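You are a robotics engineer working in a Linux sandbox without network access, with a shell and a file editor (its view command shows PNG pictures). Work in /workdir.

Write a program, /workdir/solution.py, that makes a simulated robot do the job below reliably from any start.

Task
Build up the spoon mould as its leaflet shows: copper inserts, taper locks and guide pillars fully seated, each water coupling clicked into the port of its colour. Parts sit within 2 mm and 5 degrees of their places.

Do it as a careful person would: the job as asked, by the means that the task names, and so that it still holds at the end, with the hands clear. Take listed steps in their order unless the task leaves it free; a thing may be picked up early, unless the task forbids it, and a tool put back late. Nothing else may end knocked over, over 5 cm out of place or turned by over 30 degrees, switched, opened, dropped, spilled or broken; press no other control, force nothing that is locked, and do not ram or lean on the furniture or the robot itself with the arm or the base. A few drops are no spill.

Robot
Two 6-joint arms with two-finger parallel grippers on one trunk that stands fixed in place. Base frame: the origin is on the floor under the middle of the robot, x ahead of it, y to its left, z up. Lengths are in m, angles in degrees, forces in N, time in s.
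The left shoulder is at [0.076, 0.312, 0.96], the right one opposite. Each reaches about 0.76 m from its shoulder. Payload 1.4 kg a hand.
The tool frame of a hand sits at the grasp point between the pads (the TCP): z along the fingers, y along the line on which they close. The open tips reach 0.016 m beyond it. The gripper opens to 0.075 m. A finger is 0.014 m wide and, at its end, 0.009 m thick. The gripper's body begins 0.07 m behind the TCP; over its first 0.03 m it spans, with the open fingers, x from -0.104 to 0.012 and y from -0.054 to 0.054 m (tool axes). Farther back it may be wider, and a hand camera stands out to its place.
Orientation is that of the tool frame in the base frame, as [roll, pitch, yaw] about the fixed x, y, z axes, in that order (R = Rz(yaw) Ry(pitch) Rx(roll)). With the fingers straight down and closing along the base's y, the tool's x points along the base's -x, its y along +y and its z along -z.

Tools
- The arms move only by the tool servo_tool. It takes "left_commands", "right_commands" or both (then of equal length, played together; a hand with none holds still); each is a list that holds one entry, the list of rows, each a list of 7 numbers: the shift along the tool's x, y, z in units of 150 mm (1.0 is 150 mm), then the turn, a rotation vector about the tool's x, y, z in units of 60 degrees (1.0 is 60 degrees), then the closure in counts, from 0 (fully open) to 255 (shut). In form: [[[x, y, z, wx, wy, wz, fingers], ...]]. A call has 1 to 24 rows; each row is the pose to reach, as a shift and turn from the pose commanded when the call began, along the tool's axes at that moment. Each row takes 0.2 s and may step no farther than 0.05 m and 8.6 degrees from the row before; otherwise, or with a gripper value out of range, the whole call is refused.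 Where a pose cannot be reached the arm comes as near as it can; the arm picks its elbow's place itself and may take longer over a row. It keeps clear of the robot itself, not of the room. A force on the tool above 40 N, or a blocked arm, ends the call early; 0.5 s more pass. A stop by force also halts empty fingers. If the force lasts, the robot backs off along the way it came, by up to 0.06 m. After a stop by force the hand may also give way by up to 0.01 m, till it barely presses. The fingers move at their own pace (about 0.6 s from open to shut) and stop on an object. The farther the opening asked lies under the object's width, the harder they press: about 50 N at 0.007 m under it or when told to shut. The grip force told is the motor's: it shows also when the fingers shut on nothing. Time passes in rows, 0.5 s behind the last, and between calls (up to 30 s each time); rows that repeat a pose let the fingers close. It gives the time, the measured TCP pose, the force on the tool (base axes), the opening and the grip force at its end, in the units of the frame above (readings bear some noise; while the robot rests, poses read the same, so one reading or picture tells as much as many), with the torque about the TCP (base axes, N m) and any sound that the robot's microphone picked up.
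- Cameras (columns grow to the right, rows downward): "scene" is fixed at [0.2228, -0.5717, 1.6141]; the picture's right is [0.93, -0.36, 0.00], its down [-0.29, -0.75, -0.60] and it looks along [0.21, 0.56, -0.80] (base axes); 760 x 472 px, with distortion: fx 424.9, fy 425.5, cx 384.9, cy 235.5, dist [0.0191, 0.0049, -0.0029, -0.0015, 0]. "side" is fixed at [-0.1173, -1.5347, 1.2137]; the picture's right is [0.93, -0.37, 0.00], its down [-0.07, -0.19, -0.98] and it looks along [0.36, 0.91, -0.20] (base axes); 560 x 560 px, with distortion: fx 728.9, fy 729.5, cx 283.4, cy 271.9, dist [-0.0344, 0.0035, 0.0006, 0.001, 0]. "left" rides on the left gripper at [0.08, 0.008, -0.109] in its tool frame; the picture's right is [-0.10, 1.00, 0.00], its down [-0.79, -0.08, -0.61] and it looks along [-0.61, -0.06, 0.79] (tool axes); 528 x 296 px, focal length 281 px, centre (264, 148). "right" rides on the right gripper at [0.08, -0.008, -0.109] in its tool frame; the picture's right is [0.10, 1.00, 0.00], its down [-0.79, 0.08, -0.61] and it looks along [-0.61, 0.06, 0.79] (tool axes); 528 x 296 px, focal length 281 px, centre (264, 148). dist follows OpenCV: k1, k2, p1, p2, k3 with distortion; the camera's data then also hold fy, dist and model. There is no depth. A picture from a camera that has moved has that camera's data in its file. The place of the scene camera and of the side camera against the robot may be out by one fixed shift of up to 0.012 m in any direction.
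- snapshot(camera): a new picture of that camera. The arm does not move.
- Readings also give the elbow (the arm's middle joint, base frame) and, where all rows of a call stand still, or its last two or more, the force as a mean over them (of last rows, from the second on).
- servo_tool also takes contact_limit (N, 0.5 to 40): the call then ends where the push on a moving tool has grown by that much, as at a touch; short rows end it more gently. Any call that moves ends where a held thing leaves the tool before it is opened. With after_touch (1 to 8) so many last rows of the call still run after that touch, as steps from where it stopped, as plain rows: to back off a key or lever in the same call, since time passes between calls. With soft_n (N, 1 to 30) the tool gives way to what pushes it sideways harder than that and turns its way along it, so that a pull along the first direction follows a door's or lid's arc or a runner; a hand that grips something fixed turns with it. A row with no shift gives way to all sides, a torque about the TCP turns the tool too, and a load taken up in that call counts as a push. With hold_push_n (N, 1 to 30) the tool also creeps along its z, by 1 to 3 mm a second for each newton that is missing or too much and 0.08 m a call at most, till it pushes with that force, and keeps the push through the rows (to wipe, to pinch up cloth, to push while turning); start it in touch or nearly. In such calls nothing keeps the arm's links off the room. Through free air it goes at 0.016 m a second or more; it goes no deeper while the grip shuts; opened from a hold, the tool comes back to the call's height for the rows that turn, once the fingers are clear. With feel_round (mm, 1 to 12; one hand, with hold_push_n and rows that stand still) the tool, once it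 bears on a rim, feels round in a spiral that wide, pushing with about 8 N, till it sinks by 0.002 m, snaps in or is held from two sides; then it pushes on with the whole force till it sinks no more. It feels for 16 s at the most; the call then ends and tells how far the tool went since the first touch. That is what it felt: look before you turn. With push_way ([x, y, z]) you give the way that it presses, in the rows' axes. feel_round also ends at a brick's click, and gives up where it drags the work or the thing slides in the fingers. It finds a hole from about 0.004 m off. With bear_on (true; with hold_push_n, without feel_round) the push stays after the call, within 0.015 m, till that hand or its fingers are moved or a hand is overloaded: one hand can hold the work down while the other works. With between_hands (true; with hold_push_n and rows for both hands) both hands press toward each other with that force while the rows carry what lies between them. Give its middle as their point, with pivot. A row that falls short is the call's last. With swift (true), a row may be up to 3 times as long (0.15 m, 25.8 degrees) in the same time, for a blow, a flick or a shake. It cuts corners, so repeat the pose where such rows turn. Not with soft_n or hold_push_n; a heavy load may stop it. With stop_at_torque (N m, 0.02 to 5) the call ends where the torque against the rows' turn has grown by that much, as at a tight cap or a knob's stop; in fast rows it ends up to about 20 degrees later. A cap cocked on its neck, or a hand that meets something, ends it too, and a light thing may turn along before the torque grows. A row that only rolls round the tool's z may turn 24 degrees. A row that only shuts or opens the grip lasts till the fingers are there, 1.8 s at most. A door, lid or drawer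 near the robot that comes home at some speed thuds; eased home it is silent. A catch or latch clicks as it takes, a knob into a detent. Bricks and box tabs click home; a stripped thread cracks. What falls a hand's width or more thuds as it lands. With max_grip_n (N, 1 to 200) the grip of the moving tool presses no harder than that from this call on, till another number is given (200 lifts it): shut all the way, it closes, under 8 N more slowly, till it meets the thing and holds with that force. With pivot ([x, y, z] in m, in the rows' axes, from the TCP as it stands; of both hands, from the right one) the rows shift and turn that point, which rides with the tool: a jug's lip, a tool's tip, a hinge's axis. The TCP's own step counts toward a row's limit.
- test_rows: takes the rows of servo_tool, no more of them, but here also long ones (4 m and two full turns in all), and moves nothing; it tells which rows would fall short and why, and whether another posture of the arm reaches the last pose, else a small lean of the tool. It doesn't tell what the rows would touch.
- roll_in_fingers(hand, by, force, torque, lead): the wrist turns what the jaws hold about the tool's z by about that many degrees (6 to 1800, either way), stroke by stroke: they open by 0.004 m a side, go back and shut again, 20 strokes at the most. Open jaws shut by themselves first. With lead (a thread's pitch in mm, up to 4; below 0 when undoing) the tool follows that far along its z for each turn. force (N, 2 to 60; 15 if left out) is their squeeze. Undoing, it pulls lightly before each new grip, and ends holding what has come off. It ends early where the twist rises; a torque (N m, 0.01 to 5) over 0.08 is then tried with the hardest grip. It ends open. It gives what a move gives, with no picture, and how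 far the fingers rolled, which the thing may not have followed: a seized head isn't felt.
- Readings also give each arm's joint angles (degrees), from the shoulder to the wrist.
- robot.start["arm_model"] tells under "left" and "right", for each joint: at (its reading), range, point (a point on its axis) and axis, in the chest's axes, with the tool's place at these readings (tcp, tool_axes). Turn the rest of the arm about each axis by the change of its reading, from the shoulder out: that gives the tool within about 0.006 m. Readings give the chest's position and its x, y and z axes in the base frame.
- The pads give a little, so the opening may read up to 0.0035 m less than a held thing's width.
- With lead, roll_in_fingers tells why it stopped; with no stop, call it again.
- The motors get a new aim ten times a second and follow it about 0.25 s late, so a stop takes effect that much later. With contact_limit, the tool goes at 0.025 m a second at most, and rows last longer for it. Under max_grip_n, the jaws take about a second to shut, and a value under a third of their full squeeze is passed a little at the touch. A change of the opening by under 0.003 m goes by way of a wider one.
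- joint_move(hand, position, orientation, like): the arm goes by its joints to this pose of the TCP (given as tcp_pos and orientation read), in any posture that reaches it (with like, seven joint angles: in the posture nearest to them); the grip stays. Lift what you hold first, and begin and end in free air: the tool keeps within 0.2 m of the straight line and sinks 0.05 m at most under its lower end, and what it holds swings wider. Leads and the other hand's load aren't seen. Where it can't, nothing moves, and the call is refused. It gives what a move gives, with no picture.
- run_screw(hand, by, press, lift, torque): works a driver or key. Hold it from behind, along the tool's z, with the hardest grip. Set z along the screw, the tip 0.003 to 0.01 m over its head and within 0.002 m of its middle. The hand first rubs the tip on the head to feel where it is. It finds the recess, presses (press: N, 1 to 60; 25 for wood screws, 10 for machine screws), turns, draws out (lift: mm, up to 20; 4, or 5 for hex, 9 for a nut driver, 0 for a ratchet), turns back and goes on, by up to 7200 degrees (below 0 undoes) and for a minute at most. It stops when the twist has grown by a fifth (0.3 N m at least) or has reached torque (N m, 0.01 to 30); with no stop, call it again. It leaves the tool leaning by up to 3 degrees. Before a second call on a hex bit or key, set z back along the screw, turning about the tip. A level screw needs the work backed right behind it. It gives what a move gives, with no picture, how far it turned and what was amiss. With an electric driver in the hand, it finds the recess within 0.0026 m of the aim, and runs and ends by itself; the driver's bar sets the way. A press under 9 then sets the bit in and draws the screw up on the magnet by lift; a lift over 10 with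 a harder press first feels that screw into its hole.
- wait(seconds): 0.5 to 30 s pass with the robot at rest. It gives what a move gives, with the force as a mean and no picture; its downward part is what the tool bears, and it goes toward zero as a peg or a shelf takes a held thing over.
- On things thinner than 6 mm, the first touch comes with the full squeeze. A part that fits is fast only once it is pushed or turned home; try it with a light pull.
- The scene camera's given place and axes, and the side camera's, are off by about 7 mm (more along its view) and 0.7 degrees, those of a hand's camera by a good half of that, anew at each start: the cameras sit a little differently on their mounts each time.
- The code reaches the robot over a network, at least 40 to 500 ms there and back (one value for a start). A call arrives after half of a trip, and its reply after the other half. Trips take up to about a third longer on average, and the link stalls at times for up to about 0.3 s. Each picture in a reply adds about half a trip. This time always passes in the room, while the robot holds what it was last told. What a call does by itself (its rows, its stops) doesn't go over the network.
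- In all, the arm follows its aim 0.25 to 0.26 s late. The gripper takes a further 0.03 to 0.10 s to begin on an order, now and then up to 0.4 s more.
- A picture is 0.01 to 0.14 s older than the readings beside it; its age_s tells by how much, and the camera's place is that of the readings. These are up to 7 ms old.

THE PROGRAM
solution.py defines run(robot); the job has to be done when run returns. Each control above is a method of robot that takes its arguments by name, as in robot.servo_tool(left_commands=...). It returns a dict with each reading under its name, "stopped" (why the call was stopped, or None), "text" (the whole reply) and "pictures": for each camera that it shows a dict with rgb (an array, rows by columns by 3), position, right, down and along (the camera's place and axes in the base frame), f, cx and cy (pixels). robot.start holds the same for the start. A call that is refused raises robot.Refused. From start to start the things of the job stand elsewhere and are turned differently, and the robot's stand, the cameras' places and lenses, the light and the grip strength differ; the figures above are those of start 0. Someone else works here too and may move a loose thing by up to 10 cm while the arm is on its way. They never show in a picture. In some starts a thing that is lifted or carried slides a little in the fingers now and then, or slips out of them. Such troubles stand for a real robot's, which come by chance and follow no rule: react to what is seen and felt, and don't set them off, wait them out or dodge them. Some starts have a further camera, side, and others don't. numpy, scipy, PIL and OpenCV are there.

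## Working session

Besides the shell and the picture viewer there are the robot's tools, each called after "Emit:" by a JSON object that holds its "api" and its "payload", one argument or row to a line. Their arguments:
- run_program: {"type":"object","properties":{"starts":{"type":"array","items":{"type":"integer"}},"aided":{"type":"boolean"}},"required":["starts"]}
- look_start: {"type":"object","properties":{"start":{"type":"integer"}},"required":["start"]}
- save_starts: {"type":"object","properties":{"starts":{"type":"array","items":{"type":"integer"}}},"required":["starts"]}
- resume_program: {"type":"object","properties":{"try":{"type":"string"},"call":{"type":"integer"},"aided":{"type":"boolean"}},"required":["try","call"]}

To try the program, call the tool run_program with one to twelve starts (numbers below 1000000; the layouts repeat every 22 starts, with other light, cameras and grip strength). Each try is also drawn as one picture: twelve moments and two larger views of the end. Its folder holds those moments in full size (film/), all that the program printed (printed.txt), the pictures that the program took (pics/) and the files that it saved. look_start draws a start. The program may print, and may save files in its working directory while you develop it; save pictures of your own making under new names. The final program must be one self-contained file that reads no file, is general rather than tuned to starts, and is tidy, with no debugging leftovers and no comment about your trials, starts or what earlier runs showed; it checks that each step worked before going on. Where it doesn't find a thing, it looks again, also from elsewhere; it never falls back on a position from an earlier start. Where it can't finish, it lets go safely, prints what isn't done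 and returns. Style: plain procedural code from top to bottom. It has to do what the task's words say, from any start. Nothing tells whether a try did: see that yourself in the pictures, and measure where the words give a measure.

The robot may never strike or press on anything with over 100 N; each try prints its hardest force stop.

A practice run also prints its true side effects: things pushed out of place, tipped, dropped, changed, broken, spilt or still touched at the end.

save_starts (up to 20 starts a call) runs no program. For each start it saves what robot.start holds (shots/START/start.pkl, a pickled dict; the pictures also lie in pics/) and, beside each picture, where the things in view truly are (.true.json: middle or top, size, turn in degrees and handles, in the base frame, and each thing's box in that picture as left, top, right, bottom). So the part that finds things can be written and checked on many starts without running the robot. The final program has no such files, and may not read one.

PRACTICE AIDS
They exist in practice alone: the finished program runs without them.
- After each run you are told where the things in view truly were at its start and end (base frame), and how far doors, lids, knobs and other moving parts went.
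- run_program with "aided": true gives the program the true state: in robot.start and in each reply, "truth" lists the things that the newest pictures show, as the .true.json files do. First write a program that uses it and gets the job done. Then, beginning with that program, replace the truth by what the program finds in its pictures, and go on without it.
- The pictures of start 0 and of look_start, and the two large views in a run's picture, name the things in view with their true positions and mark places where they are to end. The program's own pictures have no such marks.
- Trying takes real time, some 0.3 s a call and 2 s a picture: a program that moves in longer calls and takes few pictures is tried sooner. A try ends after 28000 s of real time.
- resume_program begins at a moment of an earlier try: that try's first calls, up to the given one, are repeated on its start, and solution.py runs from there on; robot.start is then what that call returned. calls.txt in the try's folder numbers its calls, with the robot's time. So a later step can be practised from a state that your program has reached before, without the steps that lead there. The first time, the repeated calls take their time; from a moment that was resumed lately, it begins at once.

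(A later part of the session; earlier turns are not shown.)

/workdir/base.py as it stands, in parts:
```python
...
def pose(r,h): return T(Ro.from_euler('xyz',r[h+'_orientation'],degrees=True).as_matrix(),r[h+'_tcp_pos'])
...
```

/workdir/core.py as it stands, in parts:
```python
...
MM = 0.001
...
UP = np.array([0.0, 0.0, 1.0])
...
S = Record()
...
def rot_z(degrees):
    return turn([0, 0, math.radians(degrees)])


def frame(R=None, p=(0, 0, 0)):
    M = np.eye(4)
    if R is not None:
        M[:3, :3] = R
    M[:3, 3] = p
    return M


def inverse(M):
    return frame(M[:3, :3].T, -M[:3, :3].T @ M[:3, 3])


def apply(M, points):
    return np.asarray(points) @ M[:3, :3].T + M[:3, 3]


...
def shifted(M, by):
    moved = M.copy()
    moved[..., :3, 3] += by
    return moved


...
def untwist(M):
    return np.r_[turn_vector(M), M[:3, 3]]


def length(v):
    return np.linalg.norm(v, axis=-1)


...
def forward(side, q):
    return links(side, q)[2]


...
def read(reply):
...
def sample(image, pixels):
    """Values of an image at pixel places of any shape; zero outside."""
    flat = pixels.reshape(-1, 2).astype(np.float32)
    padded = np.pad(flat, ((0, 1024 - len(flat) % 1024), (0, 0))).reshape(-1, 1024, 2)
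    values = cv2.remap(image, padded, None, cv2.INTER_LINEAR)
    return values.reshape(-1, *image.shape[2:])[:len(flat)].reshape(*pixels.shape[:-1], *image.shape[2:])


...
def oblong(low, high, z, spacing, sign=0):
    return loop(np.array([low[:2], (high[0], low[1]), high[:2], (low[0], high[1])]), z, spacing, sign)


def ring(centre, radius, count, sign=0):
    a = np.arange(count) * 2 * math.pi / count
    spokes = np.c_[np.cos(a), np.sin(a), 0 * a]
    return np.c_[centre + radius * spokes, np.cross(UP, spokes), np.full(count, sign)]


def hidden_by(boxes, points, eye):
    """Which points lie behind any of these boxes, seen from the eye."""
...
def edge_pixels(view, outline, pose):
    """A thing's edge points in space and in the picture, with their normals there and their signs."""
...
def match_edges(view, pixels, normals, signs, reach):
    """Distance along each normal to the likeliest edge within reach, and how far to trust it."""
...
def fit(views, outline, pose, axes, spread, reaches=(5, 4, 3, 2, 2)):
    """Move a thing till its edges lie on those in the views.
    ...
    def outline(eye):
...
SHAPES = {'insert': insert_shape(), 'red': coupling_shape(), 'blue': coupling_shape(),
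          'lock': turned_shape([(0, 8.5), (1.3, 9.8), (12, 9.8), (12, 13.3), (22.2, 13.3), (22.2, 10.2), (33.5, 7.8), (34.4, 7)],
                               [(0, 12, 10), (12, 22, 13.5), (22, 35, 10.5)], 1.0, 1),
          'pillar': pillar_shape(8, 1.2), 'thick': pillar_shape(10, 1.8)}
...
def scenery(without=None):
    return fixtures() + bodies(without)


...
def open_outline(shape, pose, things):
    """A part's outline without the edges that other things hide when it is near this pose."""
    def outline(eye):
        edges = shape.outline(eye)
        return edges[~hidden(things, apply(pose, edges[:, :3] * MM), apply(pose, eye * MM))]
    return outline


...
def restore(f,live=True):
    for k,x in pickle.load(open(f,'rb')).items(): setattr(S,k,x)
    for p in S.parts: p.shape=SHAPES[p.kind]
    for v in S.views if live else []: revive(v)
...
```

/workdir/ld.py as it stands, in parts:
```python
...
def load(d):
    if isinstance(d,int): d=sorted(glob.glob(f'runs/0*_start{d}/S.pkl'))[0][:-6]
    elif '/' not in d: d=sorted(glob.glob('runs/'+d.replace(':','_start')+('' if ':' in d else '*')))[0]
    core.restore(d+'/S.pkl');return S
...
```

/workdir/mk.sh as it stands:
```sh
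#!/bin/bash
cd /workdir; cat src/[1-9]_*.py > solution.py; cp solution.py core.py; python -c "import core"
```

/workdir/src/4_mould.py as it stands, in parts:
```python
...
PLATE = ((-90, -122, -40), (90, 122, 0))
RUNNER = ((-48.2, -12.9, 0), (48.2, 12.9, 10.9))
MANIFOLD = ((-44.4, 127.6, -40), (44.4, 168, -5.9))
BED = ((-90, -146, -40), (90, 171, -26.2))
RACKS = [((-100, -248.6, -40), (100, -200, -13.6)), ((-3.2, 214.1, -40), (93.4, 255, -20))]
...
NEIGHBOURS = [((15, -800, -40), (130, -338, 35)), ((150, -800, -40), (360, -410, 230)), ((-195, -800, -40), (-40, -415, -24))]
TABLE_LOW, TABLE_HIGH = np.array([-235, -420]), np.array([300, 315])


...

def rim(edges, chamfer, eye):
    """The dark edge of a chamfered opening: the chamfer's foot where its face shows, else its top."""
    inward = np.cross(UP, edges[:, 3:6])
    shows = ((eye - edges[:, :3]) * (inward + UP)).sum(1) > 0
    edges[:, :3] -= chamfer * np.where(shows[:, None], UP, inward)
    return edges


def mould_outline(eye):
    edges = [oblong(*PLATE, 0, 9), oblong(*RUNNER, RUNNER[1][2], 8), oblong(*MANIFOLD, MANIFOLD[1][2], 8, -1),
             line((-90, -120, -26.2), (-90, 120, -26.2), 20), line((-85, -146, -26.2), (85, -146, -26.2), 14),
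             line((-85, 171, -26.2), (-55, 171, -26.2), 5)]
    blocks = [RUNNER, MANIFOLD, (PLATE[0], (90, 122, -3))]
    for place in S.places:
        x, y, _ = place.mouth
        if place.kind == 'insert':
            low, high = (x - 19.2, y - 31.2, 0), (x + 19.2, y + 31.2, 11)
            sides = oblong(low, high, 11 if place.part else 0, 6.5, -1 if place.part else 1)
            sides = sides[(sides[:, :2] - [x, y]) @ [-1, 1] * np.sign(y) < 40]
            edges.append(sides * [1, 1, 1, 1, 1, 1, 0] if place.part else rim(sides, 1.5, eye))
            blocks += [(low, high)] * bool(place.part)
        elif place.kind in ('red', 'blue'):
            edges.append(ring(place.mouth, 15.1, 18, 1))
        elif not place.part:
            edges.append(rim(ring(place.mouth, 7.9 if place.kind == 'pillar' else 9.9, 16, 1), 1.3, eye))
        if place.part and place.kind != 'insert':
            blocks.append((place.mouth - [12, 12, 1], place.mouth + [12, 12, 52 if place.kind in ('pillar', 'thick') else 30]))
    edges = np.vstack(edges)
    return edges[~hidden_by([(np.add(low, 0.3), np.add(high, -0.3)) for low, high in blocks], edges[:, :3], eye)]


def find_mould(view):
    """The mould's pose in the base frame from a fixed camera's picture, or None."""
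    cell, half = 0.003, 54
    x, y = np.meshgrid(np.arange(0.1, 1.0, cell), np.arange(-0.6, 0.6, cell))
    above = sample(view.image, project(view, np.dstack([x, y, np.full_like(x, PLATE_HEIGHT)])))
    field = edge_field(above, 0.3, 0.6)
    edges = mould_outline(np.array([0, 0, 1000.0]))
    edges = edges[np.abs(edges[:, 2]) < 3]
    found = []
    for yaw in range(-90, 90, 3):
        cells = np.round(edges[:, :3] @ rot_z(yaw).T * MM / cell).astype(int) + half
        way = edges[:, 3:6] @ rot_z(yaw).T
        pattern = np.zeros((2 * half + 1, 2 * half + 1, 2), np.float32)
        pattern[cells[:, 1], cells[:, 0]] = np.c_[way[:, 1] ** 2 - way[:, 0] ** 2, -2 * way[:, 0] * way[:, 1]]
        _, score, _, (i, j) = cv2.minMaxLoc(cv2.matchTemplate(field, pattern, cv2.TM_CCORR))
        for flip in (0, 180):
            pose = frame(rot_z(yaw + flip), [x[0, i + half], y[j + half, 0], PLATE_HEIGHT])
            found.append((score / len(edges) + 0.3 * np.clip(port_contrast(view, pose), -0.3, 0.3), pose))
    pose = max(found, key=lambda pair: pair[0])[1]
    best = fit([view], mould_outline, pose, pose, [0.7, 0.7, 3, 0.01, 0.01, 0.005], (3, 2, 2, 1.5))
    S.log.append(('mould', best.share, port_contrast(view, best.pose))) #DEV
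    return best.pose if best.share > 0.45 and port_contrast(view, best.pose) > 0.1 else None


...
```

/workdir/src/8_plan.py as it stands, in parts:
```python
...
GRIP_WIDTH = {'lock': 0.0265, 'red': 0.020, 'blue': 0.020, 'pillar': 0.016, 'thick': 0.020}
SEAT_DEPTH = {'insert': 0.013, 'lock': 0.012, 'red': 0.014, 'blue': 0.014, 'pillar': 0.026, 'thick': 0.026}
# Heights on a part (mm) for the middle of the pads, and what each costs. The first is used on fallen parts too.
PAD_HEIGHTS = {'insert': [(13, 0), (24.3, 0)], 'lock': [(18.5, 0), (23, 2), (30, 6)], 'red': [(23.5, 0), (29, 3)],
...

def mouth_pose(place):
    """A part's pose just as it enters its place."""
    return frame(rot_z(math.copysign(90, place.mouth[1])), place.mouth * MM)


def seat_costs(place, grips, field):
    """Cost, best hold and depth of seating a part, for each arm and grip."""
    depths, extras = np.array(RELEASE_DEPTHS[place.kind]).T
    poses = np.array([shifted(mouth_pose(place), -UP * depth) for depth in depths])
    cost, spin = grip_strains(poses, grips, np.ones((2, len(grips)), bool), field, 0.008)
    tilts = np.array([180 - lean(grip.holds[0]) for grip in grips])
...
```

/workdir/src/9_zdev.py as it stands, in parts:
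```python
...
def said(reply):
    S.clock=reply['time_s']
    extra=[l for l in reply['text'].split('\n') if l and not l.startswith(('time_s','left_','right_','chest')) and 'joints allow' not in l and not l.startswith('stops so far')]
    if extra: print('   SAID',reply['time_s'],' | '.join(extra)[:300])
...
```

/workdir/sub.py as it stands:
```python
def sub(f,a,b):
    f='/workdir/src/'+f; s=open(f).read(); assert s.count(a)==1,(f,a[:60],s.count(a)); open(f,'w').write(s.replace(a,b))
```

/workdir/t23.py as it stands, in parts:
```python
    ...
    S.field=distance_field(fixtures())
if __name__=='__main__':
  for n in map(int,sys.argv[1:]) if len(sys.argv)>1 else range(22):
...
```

View /workdir/v/a.png

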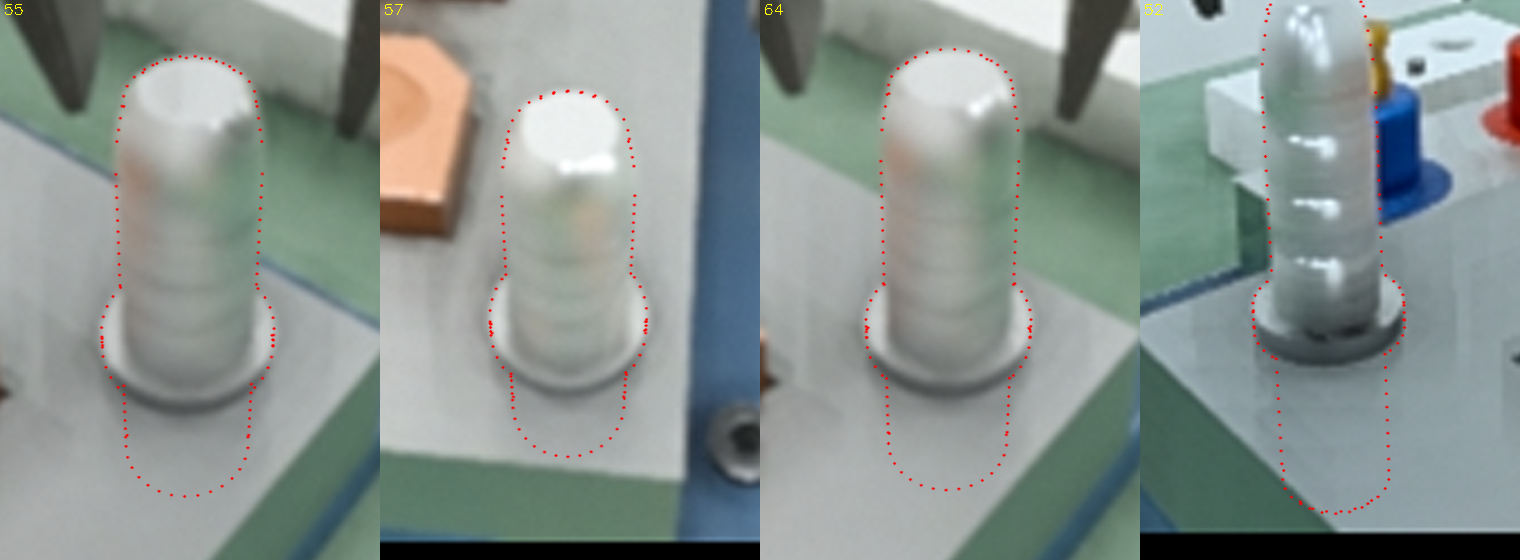

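```bash
cd /workdir; grep -n "MOVE pillar\|MOVE thick" runs/017_start1/log.txt | head -1; sed -n '/MOVE pillar/,$p' runs/017_start1/log.txt | cut -c1-170 | head -120
```

```text
115:MOVE pillar [ 127.9 -206. ] -> [ 66. 102.] right 1.2 (0, (50, 45), 0.0, 1.2) [t=468 real=540 cpu=70]
MOVE pillar [ 127.9 -206. ] -> [ 66. 102.] right 1.2 (0, (50, 45), 0.0, 1.2) [t=468 real=540 cpu=70]
   loose 0.83 90 0.67 [ 1.7  1.8 -0.3] [False]
   at grip [2.6 3.7 2.5]
   at grip [1.1 1.6 1.2]
   shut 0.0146
   hover [ 2.1  6.  17.8] False [ 0.   0.   0.  -0.5  0.  -0.4]
   held 0.79 75 [ 0.1 -7.2 -0.1  3.1  0.1 -3.3]
MOVE pillar [ 69.3 108.3] -> [ 66. 102.] right 3.8 (0, 'held', 0.0, 3.8) [t=493 real=564 cpu=72]
   hover [ 5.4  5.9 22.2] False [ 0.   0.   0.  -0.4 -0.  -0.4]
   held 0.84 74 [ 0.1 10.1 -0.1 -3.2  0.2  4.7]
MOVE pillar [ 69.7 106.2] -> [ 66. 102.] right 1.6 (0, 'held', 0.0, 1.6) [t=498 real=570 cpu=73]
   hover [ 6.5  1.9 13.6] False [ 0.   0.   0.  -0.5  0.  -0.3]
   held 0.77 78 [-0.3 -5.6  0.4  2.  -0.3 -1.9]
MOVE pillar [ 74.3 104.4] -> [ 66. 102.] right 2.0 (0, 'held', 0.0, 2.0) [t=503 real=577 cpu=74]
   hover [ 3.9  6.3 20.4] False [ 0.   0.   0.  -0.5  0.  -0.4]
   held 0.75 78 [-0.2 -8.6  0.1  3.8 -0.1 -4.2]
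MOVE pillar [ 71.1 108.6] -> [-190. -175.] right 4.2 (1, 'held', 0.0, 4.2) [t=508 real=589 cpu=80]
   hover [17.3  5.6 18. ] True [-0.3  0.2  0.1  0.5 -0.2 -0.6]
   held 0.84 77 [ 0.1 11.6 -0.1 -4.   0.   6. ]
MOVE pillar [-173.4 -170.3] -> [ 66. 102.] right 1.2 (0, 'held', 0.0, 1.2) [t=521 real=602 cpu=81]
   hover [ 6.9  9.2 28.3] False [ 0.   0.   0.  -0.5  0.  -0.4]
   held 0.79 75 [ 0.3  3.2 -0.4 -1.2  0.3  2. ]
   settle [5.2, 1.0, 2.8, 1.6, 2.4, 4.5, 1.0] down [1.1 1.1 1.9] lean 3.0 depth 26
   push 2 [ 2.7  2.5 -1.7] [9.8, 9.7, -3.6]
   push 8 [2.1 0.5 7.8] [-4.3, -3.7, 11.1]
   SAID 551.6 stops so far: 1 | stopped in row 7 (right hand): the arm was blocked; the commanded pose is now the measured one
Trying again: the right arm was stopped: stopped in row 7 (right hand): the arm was blocked; the commanded pose is now the measured one
   SAID 555.8 stops so far: 1
MOVE pillar [ 72.7 111. ] -> [ 66. 102.] right 1.9 (0, 'held', 0.0, 1.9) [t=556 real=642 cpu=82]
   SAID 557.3 stops so far: 1
   SAID 559.1 stops so far: 1
   hover [ 1.1  2.5 13.4] False [ 0.   0.   0.  -0.5  0.  -0.3]
   held 0.78 74 [-0.1  0.2  0.2  0.3 -0.1 -0.4]
   SAID 561.2 stops so far: 1
   SAID 562.9 stops so far: 1
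   SAID 564.9 stops so far: 1
   settle [3.2, 1.3, 0.5] down [1.5 1.3 1.3] lean 1.0 depth 26
   SAID 566.2 stops so far: 1
   SAID 568.3 stops so far: 1
   push 2 [0.9 1.9 4. ] [-7.3, -6.6, 1.4]
   SAID 570.5 stops so far: 1
   push 5 [ 0.4  1.8 -5.3] [-0.8, -1.0, 2.3]
   SAID 572.2 stops so far: 1
   SAID 574.4 stops so far: 1
   push 8 [2.8 2.9 4.9] [-3.1, -1.7, 9.9]
   SAID 577.0 stops so far: 2 | stopped in row 7 (right hand): the arm was blocked; the commanded pose is now the measured one
Trying again: the right arm was stopped: stopped in row 7 (right hand): the arm was blocked; the commanded pose is now the measured one
   SAID 581.4 stops so far: 2
MOVE pillar [ 66.5 104.5] -> [ 66. 102.] right 2.0 (0, 'held', 0.0, 2.0) [t=581 real=671 cpu=83]
   SAID 583.0 stops so far: 2
   SAID 584.6 stops so far: 2
   hover [ 3.4  6.7 18.8] False [ 0.   0.   0.  -0.5  0.  -0.3]
   held 0.84 76 [ 0.1 -3.  -0.1  1.6  0.1 -2.1]
   SAID 586.8 stops so far: 2
   SAID 588.5 stops so far: 2
   SAID 590.2 stops so far: 2
   SAID 591.9 stops so far: 2
   SAID 593.7 stops so far: 2
   SAID 595.4 stops so far: 2
   SAID 597.4 stops so far: 2
   settle [3.2, 1.3, 1.0, 0.7, 1.3, 1.1, 1.1] down [1.6 1.5 1.6] lean 3.8 depth 26
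   SAID 598.7 stops so far: 2
   SAID 600.9 stops so far: 2
   push 2 [1.9 4.  2.9] [-4.5, -3.6, 1.1]
   SAID 602.9 stops so far: 2
   SAID 605.0 stops so far: 2
   push 8 [ 1.8  3.6 -2.4] [1.9, 2.4, 11.6]
   SAID 606.3 stops so far: 2
   SAID 607.5 stops so far: 2
   SAID 609.5 stops so far: 2
   in place 0.26 65 rise 4.2 lean 1.2 [-0.1  0.2] [False]
   SAID 616.3 stops so far: 2
   SAID 619.4 stops so far: 2
   SAID 623.0 stops so far: 2
   in place 0.85 127 rise 0.2 lean 0.3 [0.5 0.4] [True, True]
MOVE pillar [ 114.9 -121.7] -> [  66. -102.] right 0.4 (0, (35, 45), 0.0, 0.4) [t=623 real=712 cpu=87]
   SAID 629.3 stops so far: 2
   SAID 633.9 stops so far: 2
   loose 0.81 108 0.67 [ 0.1 -0.1 -0.1] [True]
   SAID 636.3 stops so far: 2
   at grip [2.  2.7 1.8]
   SAID 637.4 stops so far: 2
   shut 0.015
   SAID 641.7 stops so far: 2
   SAID 643.2 stops so far: 2
   hover [ 7.9  1.8 17.6] False [ 0.   0.   0.  -0.4  0.  -0.5]
   held 0.79 66 [ 0.6  2.9 -0.5 -4.8  0.8  4.4]
   SAID 645.4 stops so far: 2
   SAID 647.2 stops so far: 2
   SAID 649.0 stops so far: 2
   SAID 650.7 stops so far: 2
   SAID 652.4 stops so far: 2
   SAID 654.4 stops so far: 2
   settle [8.6, 2.2, 1.2, 3.8, 0.6, 0.6] down [ 0.1 -0.2 -1.9] lean 4.5 depth 26
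   SAID 655.7 stops so far: 2
   SAID 657.8 stops so far: 2
   push 2 [ 3.8 -0.   0.4] [5.8, 2.6, -2.1]
   SAID 659.6 stops so far: 2
   SAID 661.7 stops so far: 2
   push 8 [3.3 2.  5.3] [-2.5, -1.5, 11.3]
   SAID 663.8 stops so far: 2
   push 14 [ 2.7  2.1 -7.3] [3.9, 1.1, 15.7]
   SAID 665.4 stops so far: 2
   SAID 666.8 stops so far: 2
   SAID 669.0 stops so far: 2
   in place 0.87 63 rise 2.6 lean 0.9 [1.4 2.5] [False]
   SAID 672.1 stops so far: 2
   SAID 673.8 stops so far: 2
   SAID 675.9 stops so far: 2
   SAID 677.7 stops so far: 2
   SAID 679.6 stops so far: 2
   SAID 680.7 stops so far: 2
   SAID 682.8 stops so far: 2
   push 5.0 [ 2.7 -0.3  2.9] [2.1, 0.7, 12.2]
   SAID 685.0 stops so far: 2
   push 10 [ 2.3 -1.2 -0.2] [1.5, 1.6, 16.8]
   SAID 686.1 stops so far: 2
   SAID 687.4 stops so far: 2
   SAID 688.9 stops so far: 2
   in place 0.68 62 rise 6.1 lean 0.7 [0.2 2.2] [False]
```

```bash
cd /workdir; for s in 2 9; do grep -v SAID runs/017_start$s/log.txt | sed -n '/MOVE pillar/,$p' | grep "push\|MOVE\|in place\|held" | cut -c1-100 | head -42; done
```

```text
MOVE pillar [ -18.2 -178. ] -> [ 66. 102.] left 0.8 (0, (50, 45), 0.0, 0.8) [t=456 real=515 cpu=70]
   held 0.79 76 [-0.4  0.8  0.4  0.9 -0.3 -1. ]
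   push 2 [ 0.1  0.3 -3.7] [-1.4, 0.0, 1.8]
   push 8 [ 0.   1.3 -1.6] [-4.4, 1.3, 11.0]
   push 14 [-0.7  1.5 -3.9] [0.2, 1.1, 17.8]
   push 20 [-2.2  1.8 -6.1] [-5.7, 0.9, 22.2]
   in place 0.85 65 rise 1.0 lean 1.0 [0.4 0.6] [True]
MOVE pillar [-133.  -273.5] -> [  66. -102.] right 0.3 (0, (30, 45), 0.0, 0.2) [t=507 real=570 cpu=7
   held 0.71 70 [ 0.2  1.9 -0.1 -0.9  0.3  1.3]
   push 2 [1.8 0.5 3.1] [3.5, 0.7, -0.1]
   push 8 [2.2 0.2 1.8] [-2.8, -0.8, 9.4]
   push 14 [ 0.4  0.3 -2.8] [1.7, 1.8, 15.6]
   push 20 [-1.1 -0.1 -4.7] [-3.7, -1.6, 22.3]
   in place 0.86 62 rise 0.0 lean 0.2 [0.2 0.2] [True]
MOVE pillar [105.3  -7. ] -> [-66. 102.] left 2.5 (0, (45, 54), 1.6, 0.6) [t=559 real=624 cpu=76]
MOVE pillar [115.1  -7.8] -> [-66. 102.] left 1.6 (0, (45, 54), 0.6, 0.6) [t=570 real=634 cpu=77]
   held 0.92 80 [ 0.4 -4.2 -0.4 -1.  -0.1  0.7]
MOVE pillar [-55.5  94. ] -> [-66. 102.] left 0.5 (0, 'held', 0.0, 0.5) [t=585 real=650 cpu=79]
   held 0.88 79 [-0.6  1.7  0.6 -0.9 -0.   0.8]
   push 2 [ 1.7 -1.9 -4.6] [5.4, -5.0, -2.8]
   push 8 [ 1.3 -1.4  1. ] [-4.4, 4.4, 11.3]
   push 14 [ 0.5 -2.2 -2.1] [-2.0, 3.4, 15.4]
   push 20 [ 0.1 -2.4 -4.8] [-0.5, -0.3, 22.2]
   in place 0.72 61 rise 0.6 lean 0.7 [-0.5  0.3] [True]
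MOVE thick [ -29.1 -320.3] -> [ -66. -102.] right 0.0 (0, (20, 45), 0.0, 0.0) [t=618 real=689 cpu=81
   held 0.73 66 [ 0.2 -1.2 -0.1  0.6 -0.2 -1.6]
   push 2 [-0.5  0.4 -2.9] [4.8, 4.4, -2.2]
   push 8 [-1.2  0.   0.9] [-1.1, 0.0, 10.1]
   push 14 [-1.8 -0.2 -0.2] [1.3, 2.0, 16.4]
   push 20 [-2.2 -0.5 -1.2] [-3.4, -0.9, 22.2]
   in place 0.82 69 rise 2.5 lean 0.8 [-0.5 -0.1] [True]
   push 5.0 [-0.1  0.1  4.6] [3.1, 0.3, 12.6]
   push 10 [-0.3 -0.   3.7] [3.5, 2.2, 17.6]
   in place 0.67 64 rise 2.0 lean 0.7 [-0.3 -0.4] [True]
   push 9.0 [-0.7  0.7  3.8] [-5.6, -3.2, 12.0]
   push 18 [-1.   0.7  2.9] [-5.0, -3.0, 20.7]
   in place 0.71 64 rise 1.8 lean 0.8 [-0.3 -0.1] [True]
   push 14.0 [-1.6  0.9  3. ] [-0.9, -1.0, 16.9]
   push 28 [-5.5 -1.1 -4.7] [-1.6, -1.7, 27.2]
   in place 0.7 64 rise 1.9 lean 0.5 [-0.1 -0.4] [True]
MOVE thick [ -66.1 -102.4] -> [ -66. -102.] right 0.0 (0, (20, 45), 0.0, 0.0) [t=738 real=806 cpu=86
   held 0.78 67 [ 0.2  2.6 -0.1 -1.9  0.2  0.6]
MOVE pillar [ -91.5 -261.4] -> [ 66. 102.] left 0.9 (0, (55, 45), 0.0, 0.9) [t=414 real=488 cpu=70]
   held 0.88 79 [-0.1  1.   0.1  1.4  0.1 -0. ]
   push 2 [ 0.1  1.7 -6.6] [7.9, -1.3, -2.3]
   push 8 [-1.4 -0.1 -2.8] [-1.5, 0.7, 8.4]
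   in place 0.95 64 rise 0.7 lean 0.4 [0.7 0.4] [True]
MOVE pillar [ -22.  -298.1] -> [  66. -102.] right 0.2 (0, (25, 45), 0.0, 0.2) [t=453 real=532 cpu=7
   held 0.86 65 [ 0.2  1.7 -0.1 -1.6  0.1  0.2]
   push 2 [  0.2  -0.1 -13. ] [11.4, 4.5, -2.6]
   push 8 [-0.5 -0.1 -2.8] [2.2, 0.8, 7.9]
   in place 0.88 61 rise 0.1 lean 0.2 [0.3 0.1] [True]
MOVE pillar [ 123.2 -134.8] -> [-66. 102.] right 0.5 (0, (40, 45), 0.0, 0.5) [t=494 real=577 cpu=76]
   held 0.87 79 [ 0.2  2.9 -0.2  0.8  0.2  4. ]
   push 2 [ 0.4 -0.1 -6.3] [5.6, 5.6, -1.9]
   push 8 [-0.4 -0.2 -3.8] [-1.2, -1.6, 11.2]
   in place 0.7 66 rise -0.4 lean 0.3 [0.1 0.3] [True]
MOVE thick [ 149.9 -254. ] -> [ -66. -102.] right 0.5 (0, (40, 45), 0.0, 0.5) [t=529 real=616 cpu=79
   held 0.91 85 [ 0.9  3.2 -0.8 -0.2  0.3 -0.1]
   push 2 [ 0.5 -0.1 -5.2] [1.5, 0.8, 2.1]
   push 8 [ 0.4 -0.   8.1] [-0.9, 0.4, 11.8]
   push 14 [-0.2  0.4  5.4] [1.4, 1.2, 18.9]
   push 20 [-1.1  0.7  2.9] [-0.2, 0.3, 22.7]
   in place 0.9 69 rise 0.2 lean 0.5 [-0.1 -0.2] [True]
```

```bash
cd /workdir; cat > t27.py <<'E'
from ld import *
rows=[]
for d in ('017:1','017:2','017:9'):
    S.views=[];core.restore(sorted(glob.glob('runs/'+d.replace(':','_start')))[0]+'/S.pkl',False)
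    for l in S.log:
        if l[0]=='drive':
            side=1 if l[1]=='left' else -1
            a,b=forward(side,l[2]),forward(side,l[3]);e=untwist(inverse(b)@a)
            if length(e[3:])>.075 or l[6]: rows.append((length(e[3:])*1000,np.degrees(length(e[:3])),l[2]-l[3],l[4],l[6] and 'STOP',d,l[5]))
for r in sorted(rows,key=lambda r:-r[0]): print(f'{r[0]:.0f} {r[1]:.1f}',np.round(r[2],1),*r[3:])
E
python t27.py | head -40
```

```text
167 24.3 [-0.4  8.3  3.9 12.  -2.7  0. ] [-3.1, -3.9, 3.5] STOP 017:1 577.0
158 22.5 [-0.2  8.5  3.2 10.5 -1.4 -0.7] [-3.2, -3.6, 3.8] STOP 017:1 551.6
139 21.9 [ 0.   8.5  4.9  8.2 -1.3 -0.6] [-3.7, -1.6, 22.3] None 017:2 553.6
139 23.3 [-0.   8.1  5.9  9.3 -0.3  0.8] [4.7, 1.6, 23.1] None 017:1 722.7
138 21.5 [ 0.2  8.3  4.5  6.8  9.  -0.2] [-5.7, 0.9, 22.2] None 017:2 500.6
112 18.2 [-0.2  6.2  4.5  7.3 -2.  -0.7] [2.5, 2.3, 17.5] None 017:1 706.9
103 15.6 [-0.   6.3  3.5  5.6 -0.8 -0.7] [1.7, 1.8, 15.6] None 017:2 551.3
101 16.1 [ 0.   8.9  4.9  2.3 -1.2  0.1] [-1.6, -1.7, 27.2] None 017:2 733.4
101 16.1 [ 0.1  6.   3.2  6.  -4.2 -0.4] [3.9, 1.1, 15.7] None 017:1 663.8
101 13.9 [-0.4  5.1  2.6  6.1 -1.2 -0.1] [-3.1, -1.7, 9.9] None 017:1 574.4
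101 15.1 [ 0.1  6.2  3.3  4.3  6.2 -0. ] [0.2, 1.1, 17.8] None 017:2 498.3
94 13.5 [ 0.   4.5  2.6  6.  -0.1 -0.9] [1.9, 2.4, 11.6] None 017:1 605.0
92 12.3 [-0.2  5.6  1.4  5.  -0.1 -0.9] [-4.3, -3.7, 11.1] None 017:1 548.9
90 14.5 [-0.1  6.4  4.2  3.7  2.   0.6] [1.1, -0.4, 22.4] None 017:1 868.8
88 12.4 [ 0.   5.4  3.8  3.3 -0.2  0.8] [1.5, 1.6, 16.8] None 017:1 685.0
84 11.0 [-0.1  7.   3.8 -3.8 -8.4 -0.2] [-0.2, 0.3, 22.7] None 017:9 565.7
79 10.8 [ 0.   7.   2.9 -2.3 -7.6 -0.4] [-0.5, -0.3, 22.2] None 017:2 613.4
77 10.1 [-0.4  7.   3.7 -1.  -2.5 -0.1] [-3.9, -1.8, 21.8] None 017:2 766.9
```

```bash
cd /workdir; python - <<'E'
from sub import sub
sub('9_zdev.py',"not l.startswith('stops so far')","'stops so far' not in l[:20] or 'stopped in' in l")
sub('4_mould.py',open('src/4_mould.py').read().split('def mould_outline(eye):')[1].split('def find_mould')[0],'''
    """The edges of the mould, its racks and the parts that are home, as far as they show from the eye."""
    edges = [oblong(*PLATE, 0, 9), oblong(*RUNNER, RUNNER[1][2], 8), oblong(*MANIFOLD, MANIFOLD[1][2], 8, -1),
             oblong(*BED, BED[1][2], 12)] + [oblong(low, high, high[2], 12, -1) for low, high in RACKS]
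    blocks = [RUNNER, MANIFOLD, PLATE] + RACKS
    for place in S.places:
        x, y, _ = place.mouth
        if place.kind == 'insert':
            sides = oblong((x - 19.2, y - 31.2), (x + 19.2, y + 31.2), 0, 6.5, 1)
            sides = sides[(sides[:, :2] - [x, y]) @ [-1, 1] * np.sign(y) < 40]
            edges.append(sides if place.part else rim(sides, 1.5, eye))
        elif place.kind in ('red', 'blue'):
            edges.append(ring(place.mouth, 15.1, 18, 1))
        elif not place.part:
            edges.append(rim(ring(place.mouth, 7.9 if place.kind == 'pillar' else 9.9, 16, 1), 1.3, eye))
        if place.part:
            R, foot = seat_pose(place)[:3, :3], seat_pose(place)[:3, 3] / MM
            own = place.part.shape.outline((eye - foot) @ R)[::2]
            edges.append(np.c_[own[:, :3] @ R.T + foot, own[:, 3:6] @ R.T, own[:, 6]])
            core = [1, 1, 1] if place.kind == 'insert' else [0.7, 0.7, 1]
            blocks += [np.sort(np.multiply(box, core) @ R.T, 0) + foot for box in place.part.shape.boxes]
    edges = np.vstack(edges)
    return edges[~hidden_by([(np.add(low, 0.3), np.add(high, -0.3)) for low, high in blocks], edges[:, :3], eye)]


''')
sub('4_mould.py','''def rim(edges''','''def mouth_pose(place):
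    """A part's pose just as it enters its place."""
    return frame(rot_z(math.copysign(90, place.mouth[1])), place.mouth * MM)


def seat_pose(place):
    return shifted(mouth_pose(place), -UP * SEAT_DEPTH[place.kind])


def rim(edges''')
sub('8_plan.py','''def mouth_pose(place):
    """A part's pose just as it enters its place."""
    return frame(rot_z(math.copysign(90, place.mouth[1])), place.mouth * MM)


''','')
L="SEAT_DEPTH = {'insert': 0.013, 'lock': 0.012, 'red': 0.014, 'blue': 0.014, 'pillar': 0.026, 'thick': 0.026}\n"
sub('8_plan.py',L,'')
sub('4_mould.py','TABLE_LOW, TABLE_HIGH = np.array([-235, -420]), np.array([300, 315])\n','TABLE_LOW, TABLE_HIGH = np.array([-235, -420]), np.array([300, 315])\n'+L)
E
./mk.sh; cat > t28.py <<'E'
# residuals of the outline by edge group, in end-state views
from ld import *
import collections
def states(d):
    load(d);out=[];k=0;V=S.views
    # check views: the view whose marks sit at the next place
    for i,v in enumerate(V):
        st=[j<k for j in range(12)]
        out.append(st)
        if k<12 and hasattr(v,'marks') and v.placed and v.width>(.044 if k<4 else .034 if k<6 else .024):
            p=S.places[k];m=edge_pixels(v,SHAPES[p.kind].outline,seat_pose(p))[1]
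            if length(m.mean(0)-v.marks.mean(0))<6: out[-1]=[j<=k for j in range(12)];k+=1
    return out
G=collections.defaultdict(list)
if __name__=='__main__':
  for d in ('017:1','017:2','017:9'):
    st=states(d);full=[p.part for p in S.places];print(d,[sum(s) for s in st])
    for v,s in zip(S.views,st):
        if not v.placed: continue
        for p,f,on in zip(S.places,full,s): p.part=f if on else None
        f=fit([v],mould_outline,np.eye(4),v.pose,[.6,.6,.6,.003,.003,.003],(3,2,2))
        if f.count<200 or f.share<.7: continue
        v.pose=inverse(f.pose)@v.pose
        def res(outline,pose,key):
            e=outline(apply(inverse(pose),v.pose[:3,3])/MM)
            P,U,N,sg=edge_pixels(v,outline,pose);g,w=match_edges(v,U,N,sg,3);z=apply(inverse(v.pose),P)[:,2]
            ok=(sample(v.free,U)>0)&(z<.26)&(z>.05)
            for a,b,c,ee,n,pp in zip(g[ok],w[ok],z[ok],e[ok],N[ok],P[ok]): G[key(ee,n,pp)].append((a*c/281*1000,b))
        for p in S.places:
            if p.part and p.kind!='insert':
                po=seat_pose(p);ol=open_outline(SHAPES[p.kind],po,scenery(p.part))
                res(ol,po,lambda e,n,P:(p.kind.replace('blue','red'),round(e[2],1) if abs(e[5])<.01 else int(e[2]//8*8+4),round(float(length(e[:2])),1) if abs(e[5])<.01 else -1,'side' if abs(n[0])>.75 else 'up' if n[1]>0 else 'dn'))
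        res(lambda eye:(lambda E:E[E[:,2]<-10])(mould_outline(eye)),np.eye(4),lambda e,n,P:('z',round(e[2],1),round(e[0],1) if abs(e[3])<.1 else round(e[1],1),'x' if abs(e[3])<.1 else 'y'))
  for k in sorted(G):
    a=np.array(G[k]);ok=a[:,1]>.4
    if len(a)>25: print(k,len(a),f'ok {ok.mean():.2f} med {np.median(a[ok,0]):.2f} mad {np.median(abs(a[ok,0]-np.median(a[ok,0]))):.2f}' if ok.any() else '')
E
python t28.py
```

```text
017:1 [0, 0, 0, 0, 0, 0, 0, 0, 0, 0, 0, 0, 0, 0, 0, 0, 0, 0, 0, 0, 0, 1, 1, 1, 1, 1, 2, 2, 2, 3, 3, 3, 4, 4, 4, 5, 5, 5, 6, 6, 6, 7, 7, 7, 8, 8, 8, 8, 8, 8, 8, 8, 8, 8, 8, 9, 9, 9, 9, 9, 9, 9, 9, 9, 9, 9, 10, 10, 10, 10, 10, 10, 11, 11, 11, 11, 11, 12]
017:2 [0, 0, 0, 0, 0, 0, 0, 0, 0, 0, 0, 0, 0, 0, 0, 0, 0, 0, 0, 0, 1, 1, 1, 2, 2, 2, 3, 3, 3, 4, 4, 4, 5, 5, 5, 6, 6, 6, 7, 7, 7, 8, 8, 8, 9, 9, 9, 10, 10, 10, 10, 10, 11, 11, 11, 12, 12, 12, 12, 12, 12, 12, 12, 12, 12]
017:9 [0, 0, 0, 0, 0, 0, 0, 0, 0, 0, 0, 0, 0, 0, 0, 0, 0, 1, 1, 1, 2, 2, 2, 2, 2, 3, 3, 3, 4, 4, 4, 5, 5, 5, 6, 6, 6, 7, 7, 7, 8, 8, 8, 9, 9, 9, 10, 10, 10, 11, 11, 11, 12]
('lock', 12, -1, 'side') 155 ok 0.97 med -0.50 mad 0.24
('lock', 12.0, 13.3, 'dn') 155 ok 0.99 med -0.55 mad 0.37
('lock', 12.0, 13.3, 'side') 302 ok 0.96 med -0.52 mad 0.21
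('lock', 20, -1, 'side') 158 ok 0.98 med -0.43 mad 0.25
('lock', 22.2, 13.3, 'side') 302 ok 0.99 med -0.06 mad 0.30
('lock', 22.2, 13.3, 'up') 234 ok 0.98 med 0.31 mad 0.27
('lock', 28, -1, 'side') 195 ok 0.98 med -0.29 mad 0.22
('lock', 28, -1, 'up') 39 ok 1.00 med -0.06 mad 0.20
('lock', 33.5, 7.8, 'side') 149 ok 0.99 med -0.19 mad 0.34
('lock', 33.5, 7.8, 'up') 164 ok 0.99 med -0.01 mad 0.29
('lock', 34.4, 7.0, 'side') 67 ok 1.00 med 0.05 mad 0.28
('lock', 34.4, 7.0, 'up') 299 ok 0.98 med 0.18 mad 0.21
('pillar', 26.0, 11.0, 'dn') 108 ok 0.97 med -0.30 mad 0.21
('pillar', 26.0, 11.0, 'side') 192 ok 0.95 med -0.30 mad 0.34
('pillar', 28, -1, 'side') 168 ok 0.95 med -0.30 mad 0.34
('pillar', 30.0, 11.0, 'side') 187 ok 0.92 med -0.08 mad 0.14
('pillar', 30.0, 11.0, 'up') 118 ok 0.99 med 0.14 mad 0.14
('pillar', 36, -1, 'side') 206 ok 0.91 med 0.04 mad 0.26
('pillar', 44, -1, 'side') 186 ok 0.87 med 0.08 mad 0.21
('pillar', 52, -1, 'side') 254 ok 0.95 med -0.00 mad 0.25
('pillar', 60, -1, 'side') 190 ok 0.97 med -0.13 mad 0.31
('pillar', 68, -1, 'side') 186 ok 0.95 med 0.32 mad 0.25
('pillar', 74.5, 6.7, 'side') 90 ok 0.83 med -0.11 mad 0.36
('pillar', 74.5, 6.7, 'up') 78 ok 0.78 med -0.19 mad 0.29
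('pillar', 76, -1, 'side') 61 ok 0.92 med 0.07 mad 0.25
('pillar', 76.0, 5.2, 'side') 31 ok 0.68 med -0.01 mad 0.12
('pillar', 76.0, 5.2, 'up') 208 ok 0.67 med -0.01 mad 0.25
('red', 14.0, 9.0, 'dn') 47 ok 0.96 med -0.01 mad 0.11
('red', 15.0, 9.9, 'dn') 116 ok 0.97 med 0.04 mad 0.18
('red', 15.0, 9.9, 'side') 147 ok 1.00 med -0.37 mad 0.40
('red', 20, -1, 'side') 125 ok 1.00 med -0.85 mad 0.36
('red', 28, -1, 'side') 133 ok 0.99 med -0.68 mad 0.22
('red', 31.0, 9.9, 'side') 179 ok 0.99 med -0.30 mad 0.32
('red', 31.0, 9.9, 'up') 85 ok 1.00 med -0.09 mad 0.30
('red', 32.0, 9.0, 'up') 93 ok 0.99 med -0.32 mad 0.24
('red', 36, -1, 'side') 77 ok 0.99 med -0.23 mad 0.19
('red', 37.0, 4.5, 'side') 36 ok 0.94 med -0.39 mad 0.27
('red', 42.0, 4.5, 'side') 42 ok 0.98 med -0.40 mad 0.35
('red', 44, -1, 'side') 124 ok 0.98 med -0.20 mad 0.29
('red', 45.2, 4.5, 'side') 73 ok 0.99 med -0.05 mad 0.34
('red', 45.2, 4.5, 'up') 80 ok 0.99 med -0.02 mad 0.44
('red', 46.0, 3.8, 'side') 27 ok 0.96 med 0.20 mad 0.32
('red', 46.0, 3.8, 'up') 124 ok 0.99 med 0.11 mad 0.46
('thick', 26.0, 13.0, 'side') 115 ok 0.96 med -0.26 mad 0.43
('thick', 28, -1, 'side') 72 ok 0.96 med -0.12 mad 0.27
('thick', 30.0, 13.0, 'side') 130 ok 0.96 med 0.15 mad 0.19
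('thick', 44, -1, 'side') 72 ok 0.69 med -0.02 mad 0.26
('thick', 52, -1, 'side') 96 ok 0.50 med -0.20 mad 0.31
('thick', 60, -1, 'side') 72 ok 0.54 med -0.17 mad 0.40
('thick', 68, -1, 'side') 69 ok 0.80 med 0.57 mad 0.28
('thick', 74.5, 8.7, 'side') 67 ok 0.93 med -0.07 mad 0.67
('thick', 74.5, 8.7, 'up') 93 ok 0.98 med 0.06 mad 0.18
('thick', 76.0, 7.2, 'up') 79 ok 0.96 med 0.21 mad 0.17
('z', -26.2, -146.0, 'y') 153 ok 0.98 med -0.52 mad 0.65
('z', -26.2, -90.0, 'x') 451 ok 0.99 med 0.02 mad 0.34
('z', -26.2, 171.0, 'y') 193 ok 0.98 med -0.15 mad 0.66
('z', -20.0, 214.1, 'y') 40 ok 0.95 med -0.30 mad 0.09
('z', -13.6, -248.6, 'y') 137 ok 0.98 med -0.04 mad 0.08
('z', -13.6, -200.0, 'y') 231 ok 1.00 med -0.10 mad 0.11
('z', -13.6, -100.0, 'x') 29 ok 0.97 med 0.08 mad 0.19
('z', -13.6, 100.0, 'x') 28 ok 0.82 med -0.33 mad 0.19
```

```bash
cd /workdir; cat > t29.py <<'E'
from ld import *
for d in ('017:2',):
    S.views=[];core.restore(sorted(glob.glob('runs/'+d.replace(':','_start')))[0]+'/S.pkl',False)
    L=[l for l in S.log if l[0] in('follow','settle')];out=''
    for i,l in enumerate(L):
        if l[0]=='follow' and L[i-1][0]=='settle' and L[i+1][0]=='settle':
            p=next(x for x in L[:i][::-1] if x[0]=='follow')
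            out+=f" [{L[i-1][2]:.1f}| "+' '.join(f"{l[5][j]:+.0f} {(l[3]-l[4])[j]:+.2f}" for j in(3,4))+" d "+' '.join(f'{x:.2f}' for x in (l[4]-p[4])[:3])+"]"
        elif l[0]=='follow' and out: print(out);out=''
E
python t29.py | cut -c1-260
```

```text
 [3.8| +1 -0.50 +0 -2.18 d 0.00 0.00 -0.86] [0.8| +1 -0.05 +0 -2.17 d 0.00 0.00 0.00] [0.9| +1 -0.21 +0 -2.18 d 0.00 0.00 0.02]
 [1.7| +1 -1.37 +1 -0.68 d 0.00 0.05 -0.40] [3.0| +1 -0.36 +1 -1.00 d 0.00 0.03 -0.13] [3.6| +1 +0.05 +1 -0.84 d 0.00 0.00 0.05] [2.4| +1 -0.18 +1 -0.68 d -0.01 -0.08 0.36] [1.5| +1 -0.03 +1 -0.77 d 0.00 0.09 0.04] [0.6| +1 -0.36 +0 -2.04 d 0.00 0.00 0.04]
 [1.0| +1 +0.97 +1 +0.88 d -0.03 0.00 -0.14]
 [2.7| +1 +1.21 -1 -0.85 d -0.06 0.00 -0.55] [4.5| +1 +1.18 -1 -0.75 d 0.00 0.00 -0.02] [1.0| +1 +1.58 -1 -0.94 d 0.00 0.00 0.00] [2.1| +1 +1.55 -1 -1.03 d 0.00 0.00 0.00] [0.8| +1 +0.88 -1 -1.17 d 0.00 0.00 -0.02] [2.8| +1 +1.27 -1 -1.09 d 0.00 0.00 -0.01]
 [0.8| +1 +1.54 -1 -1.04 d 0.00 0.00 0.00] [1.3| +1 +0.95 -1 -0.76 d 0.00 0.00 0.00] [2.6| +1 +1.21 -1 -0.94 d 0.00 0.00 0.00]
 [2.8| +1 +1.68 +1 +1.09 d 0.00 0.00 -0.21] [0.9| +1 +1.99 +0 -0.02 d 0.00 0.00 0.00] [1.5| +1 +1.29 +0 -0.00 d 0.00 0.00 0.00] [2.8| +1 +1.87 +0 -0.01 d 0.00 0.00 -0.02] [1.8| +1 +1.90 +0 -0.02 d 0.00 0.03 -0.21] [1.7| +1 +1.85 +0 -0.02 d 0.00 0.00 0.00]
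 [2.2| +1 +1.20 -1 -0.97 d 0.00 0.00 0.00] [1.2| +1 +1.85 +0 +0.08 d 0.00 0.00 0.00] [2.6| +1 +1.65 +0 +0.08 d 0.00 0.00 0.00]
 [5.0| +1 +1.19 +1 +0.78 d 0.00 0.00 -0.07] [1.1| +1 +1.06 +1 +0.47 d 0.00 0.00 -0.12] [1.0| +0 -0.50 +1 +0.81 d 0.00 0.00 0.00] [0.9| +0 -0.66 +1 +0.77 d 0.00 0.00 -0.10]
 [1.6| +1 +0.87 -1 -1.46 d 0.00 0.00 0.00] [1.6| +1 +0.89 -1 -0.83 d 0.00 0.00 0.09] [1.8| +1 +0.72 -1 -1.21 d 0.00 0.00 0.01] [1.0| +1 +1.07 -1 -1.27 d 0.00 0.00 -0.02] [1.3| +1 +0.53 -1 -0.85 d 0.00 0.00 -0.01] [2.7| +1 +0.80 -1 -1.04 d 0.00 0.00 0.08]
 [3.3| -1 -1.58 -1 -0.64 d 0.00 0.00 -0.26]
 [1.6| -1 -1.56 -1 -1.16 d 0.00 0.00 0.00] [1.0| -1 -1.48 -1 -1.32 d 0.00 0.00 0.07] [0.9| +1 +0.87 -1 -0.94 d 0.00 0.00 0.00] [3.6| -1 -1.69 -1 -1.15 d 0.00 0.00 0.00] [1.0| -1 -1.25 -1 -1.23 d 0.00 0.00 0.06] [1.8| -1 -1.36 -1 -0.99 d 0.00 0.00 0.01]
 [2.3| +1 +1.57 +0 +0.02 d 0.00 0.00 0.00]
 [3.6| +1 +1.43 -1 -1.48 d 0.00 0.00 0.08] [0.7| +0 -0.12 -1 -1.31 d 0.00 0.00 0.05]
 [2.5| +1 +1.03 -1 -1.23 d 0.00 0.00 0.05] [2.4| +1 +1.40 +0 +0.02 d 0.00 0.01 0.00] [0.8| +1 +1.31 +0 +0.02 d 0.00 0.00 0.00]
 [3.7| +1 +1.13 -1 -1.09 d 0.00 0.00 0.00]
```

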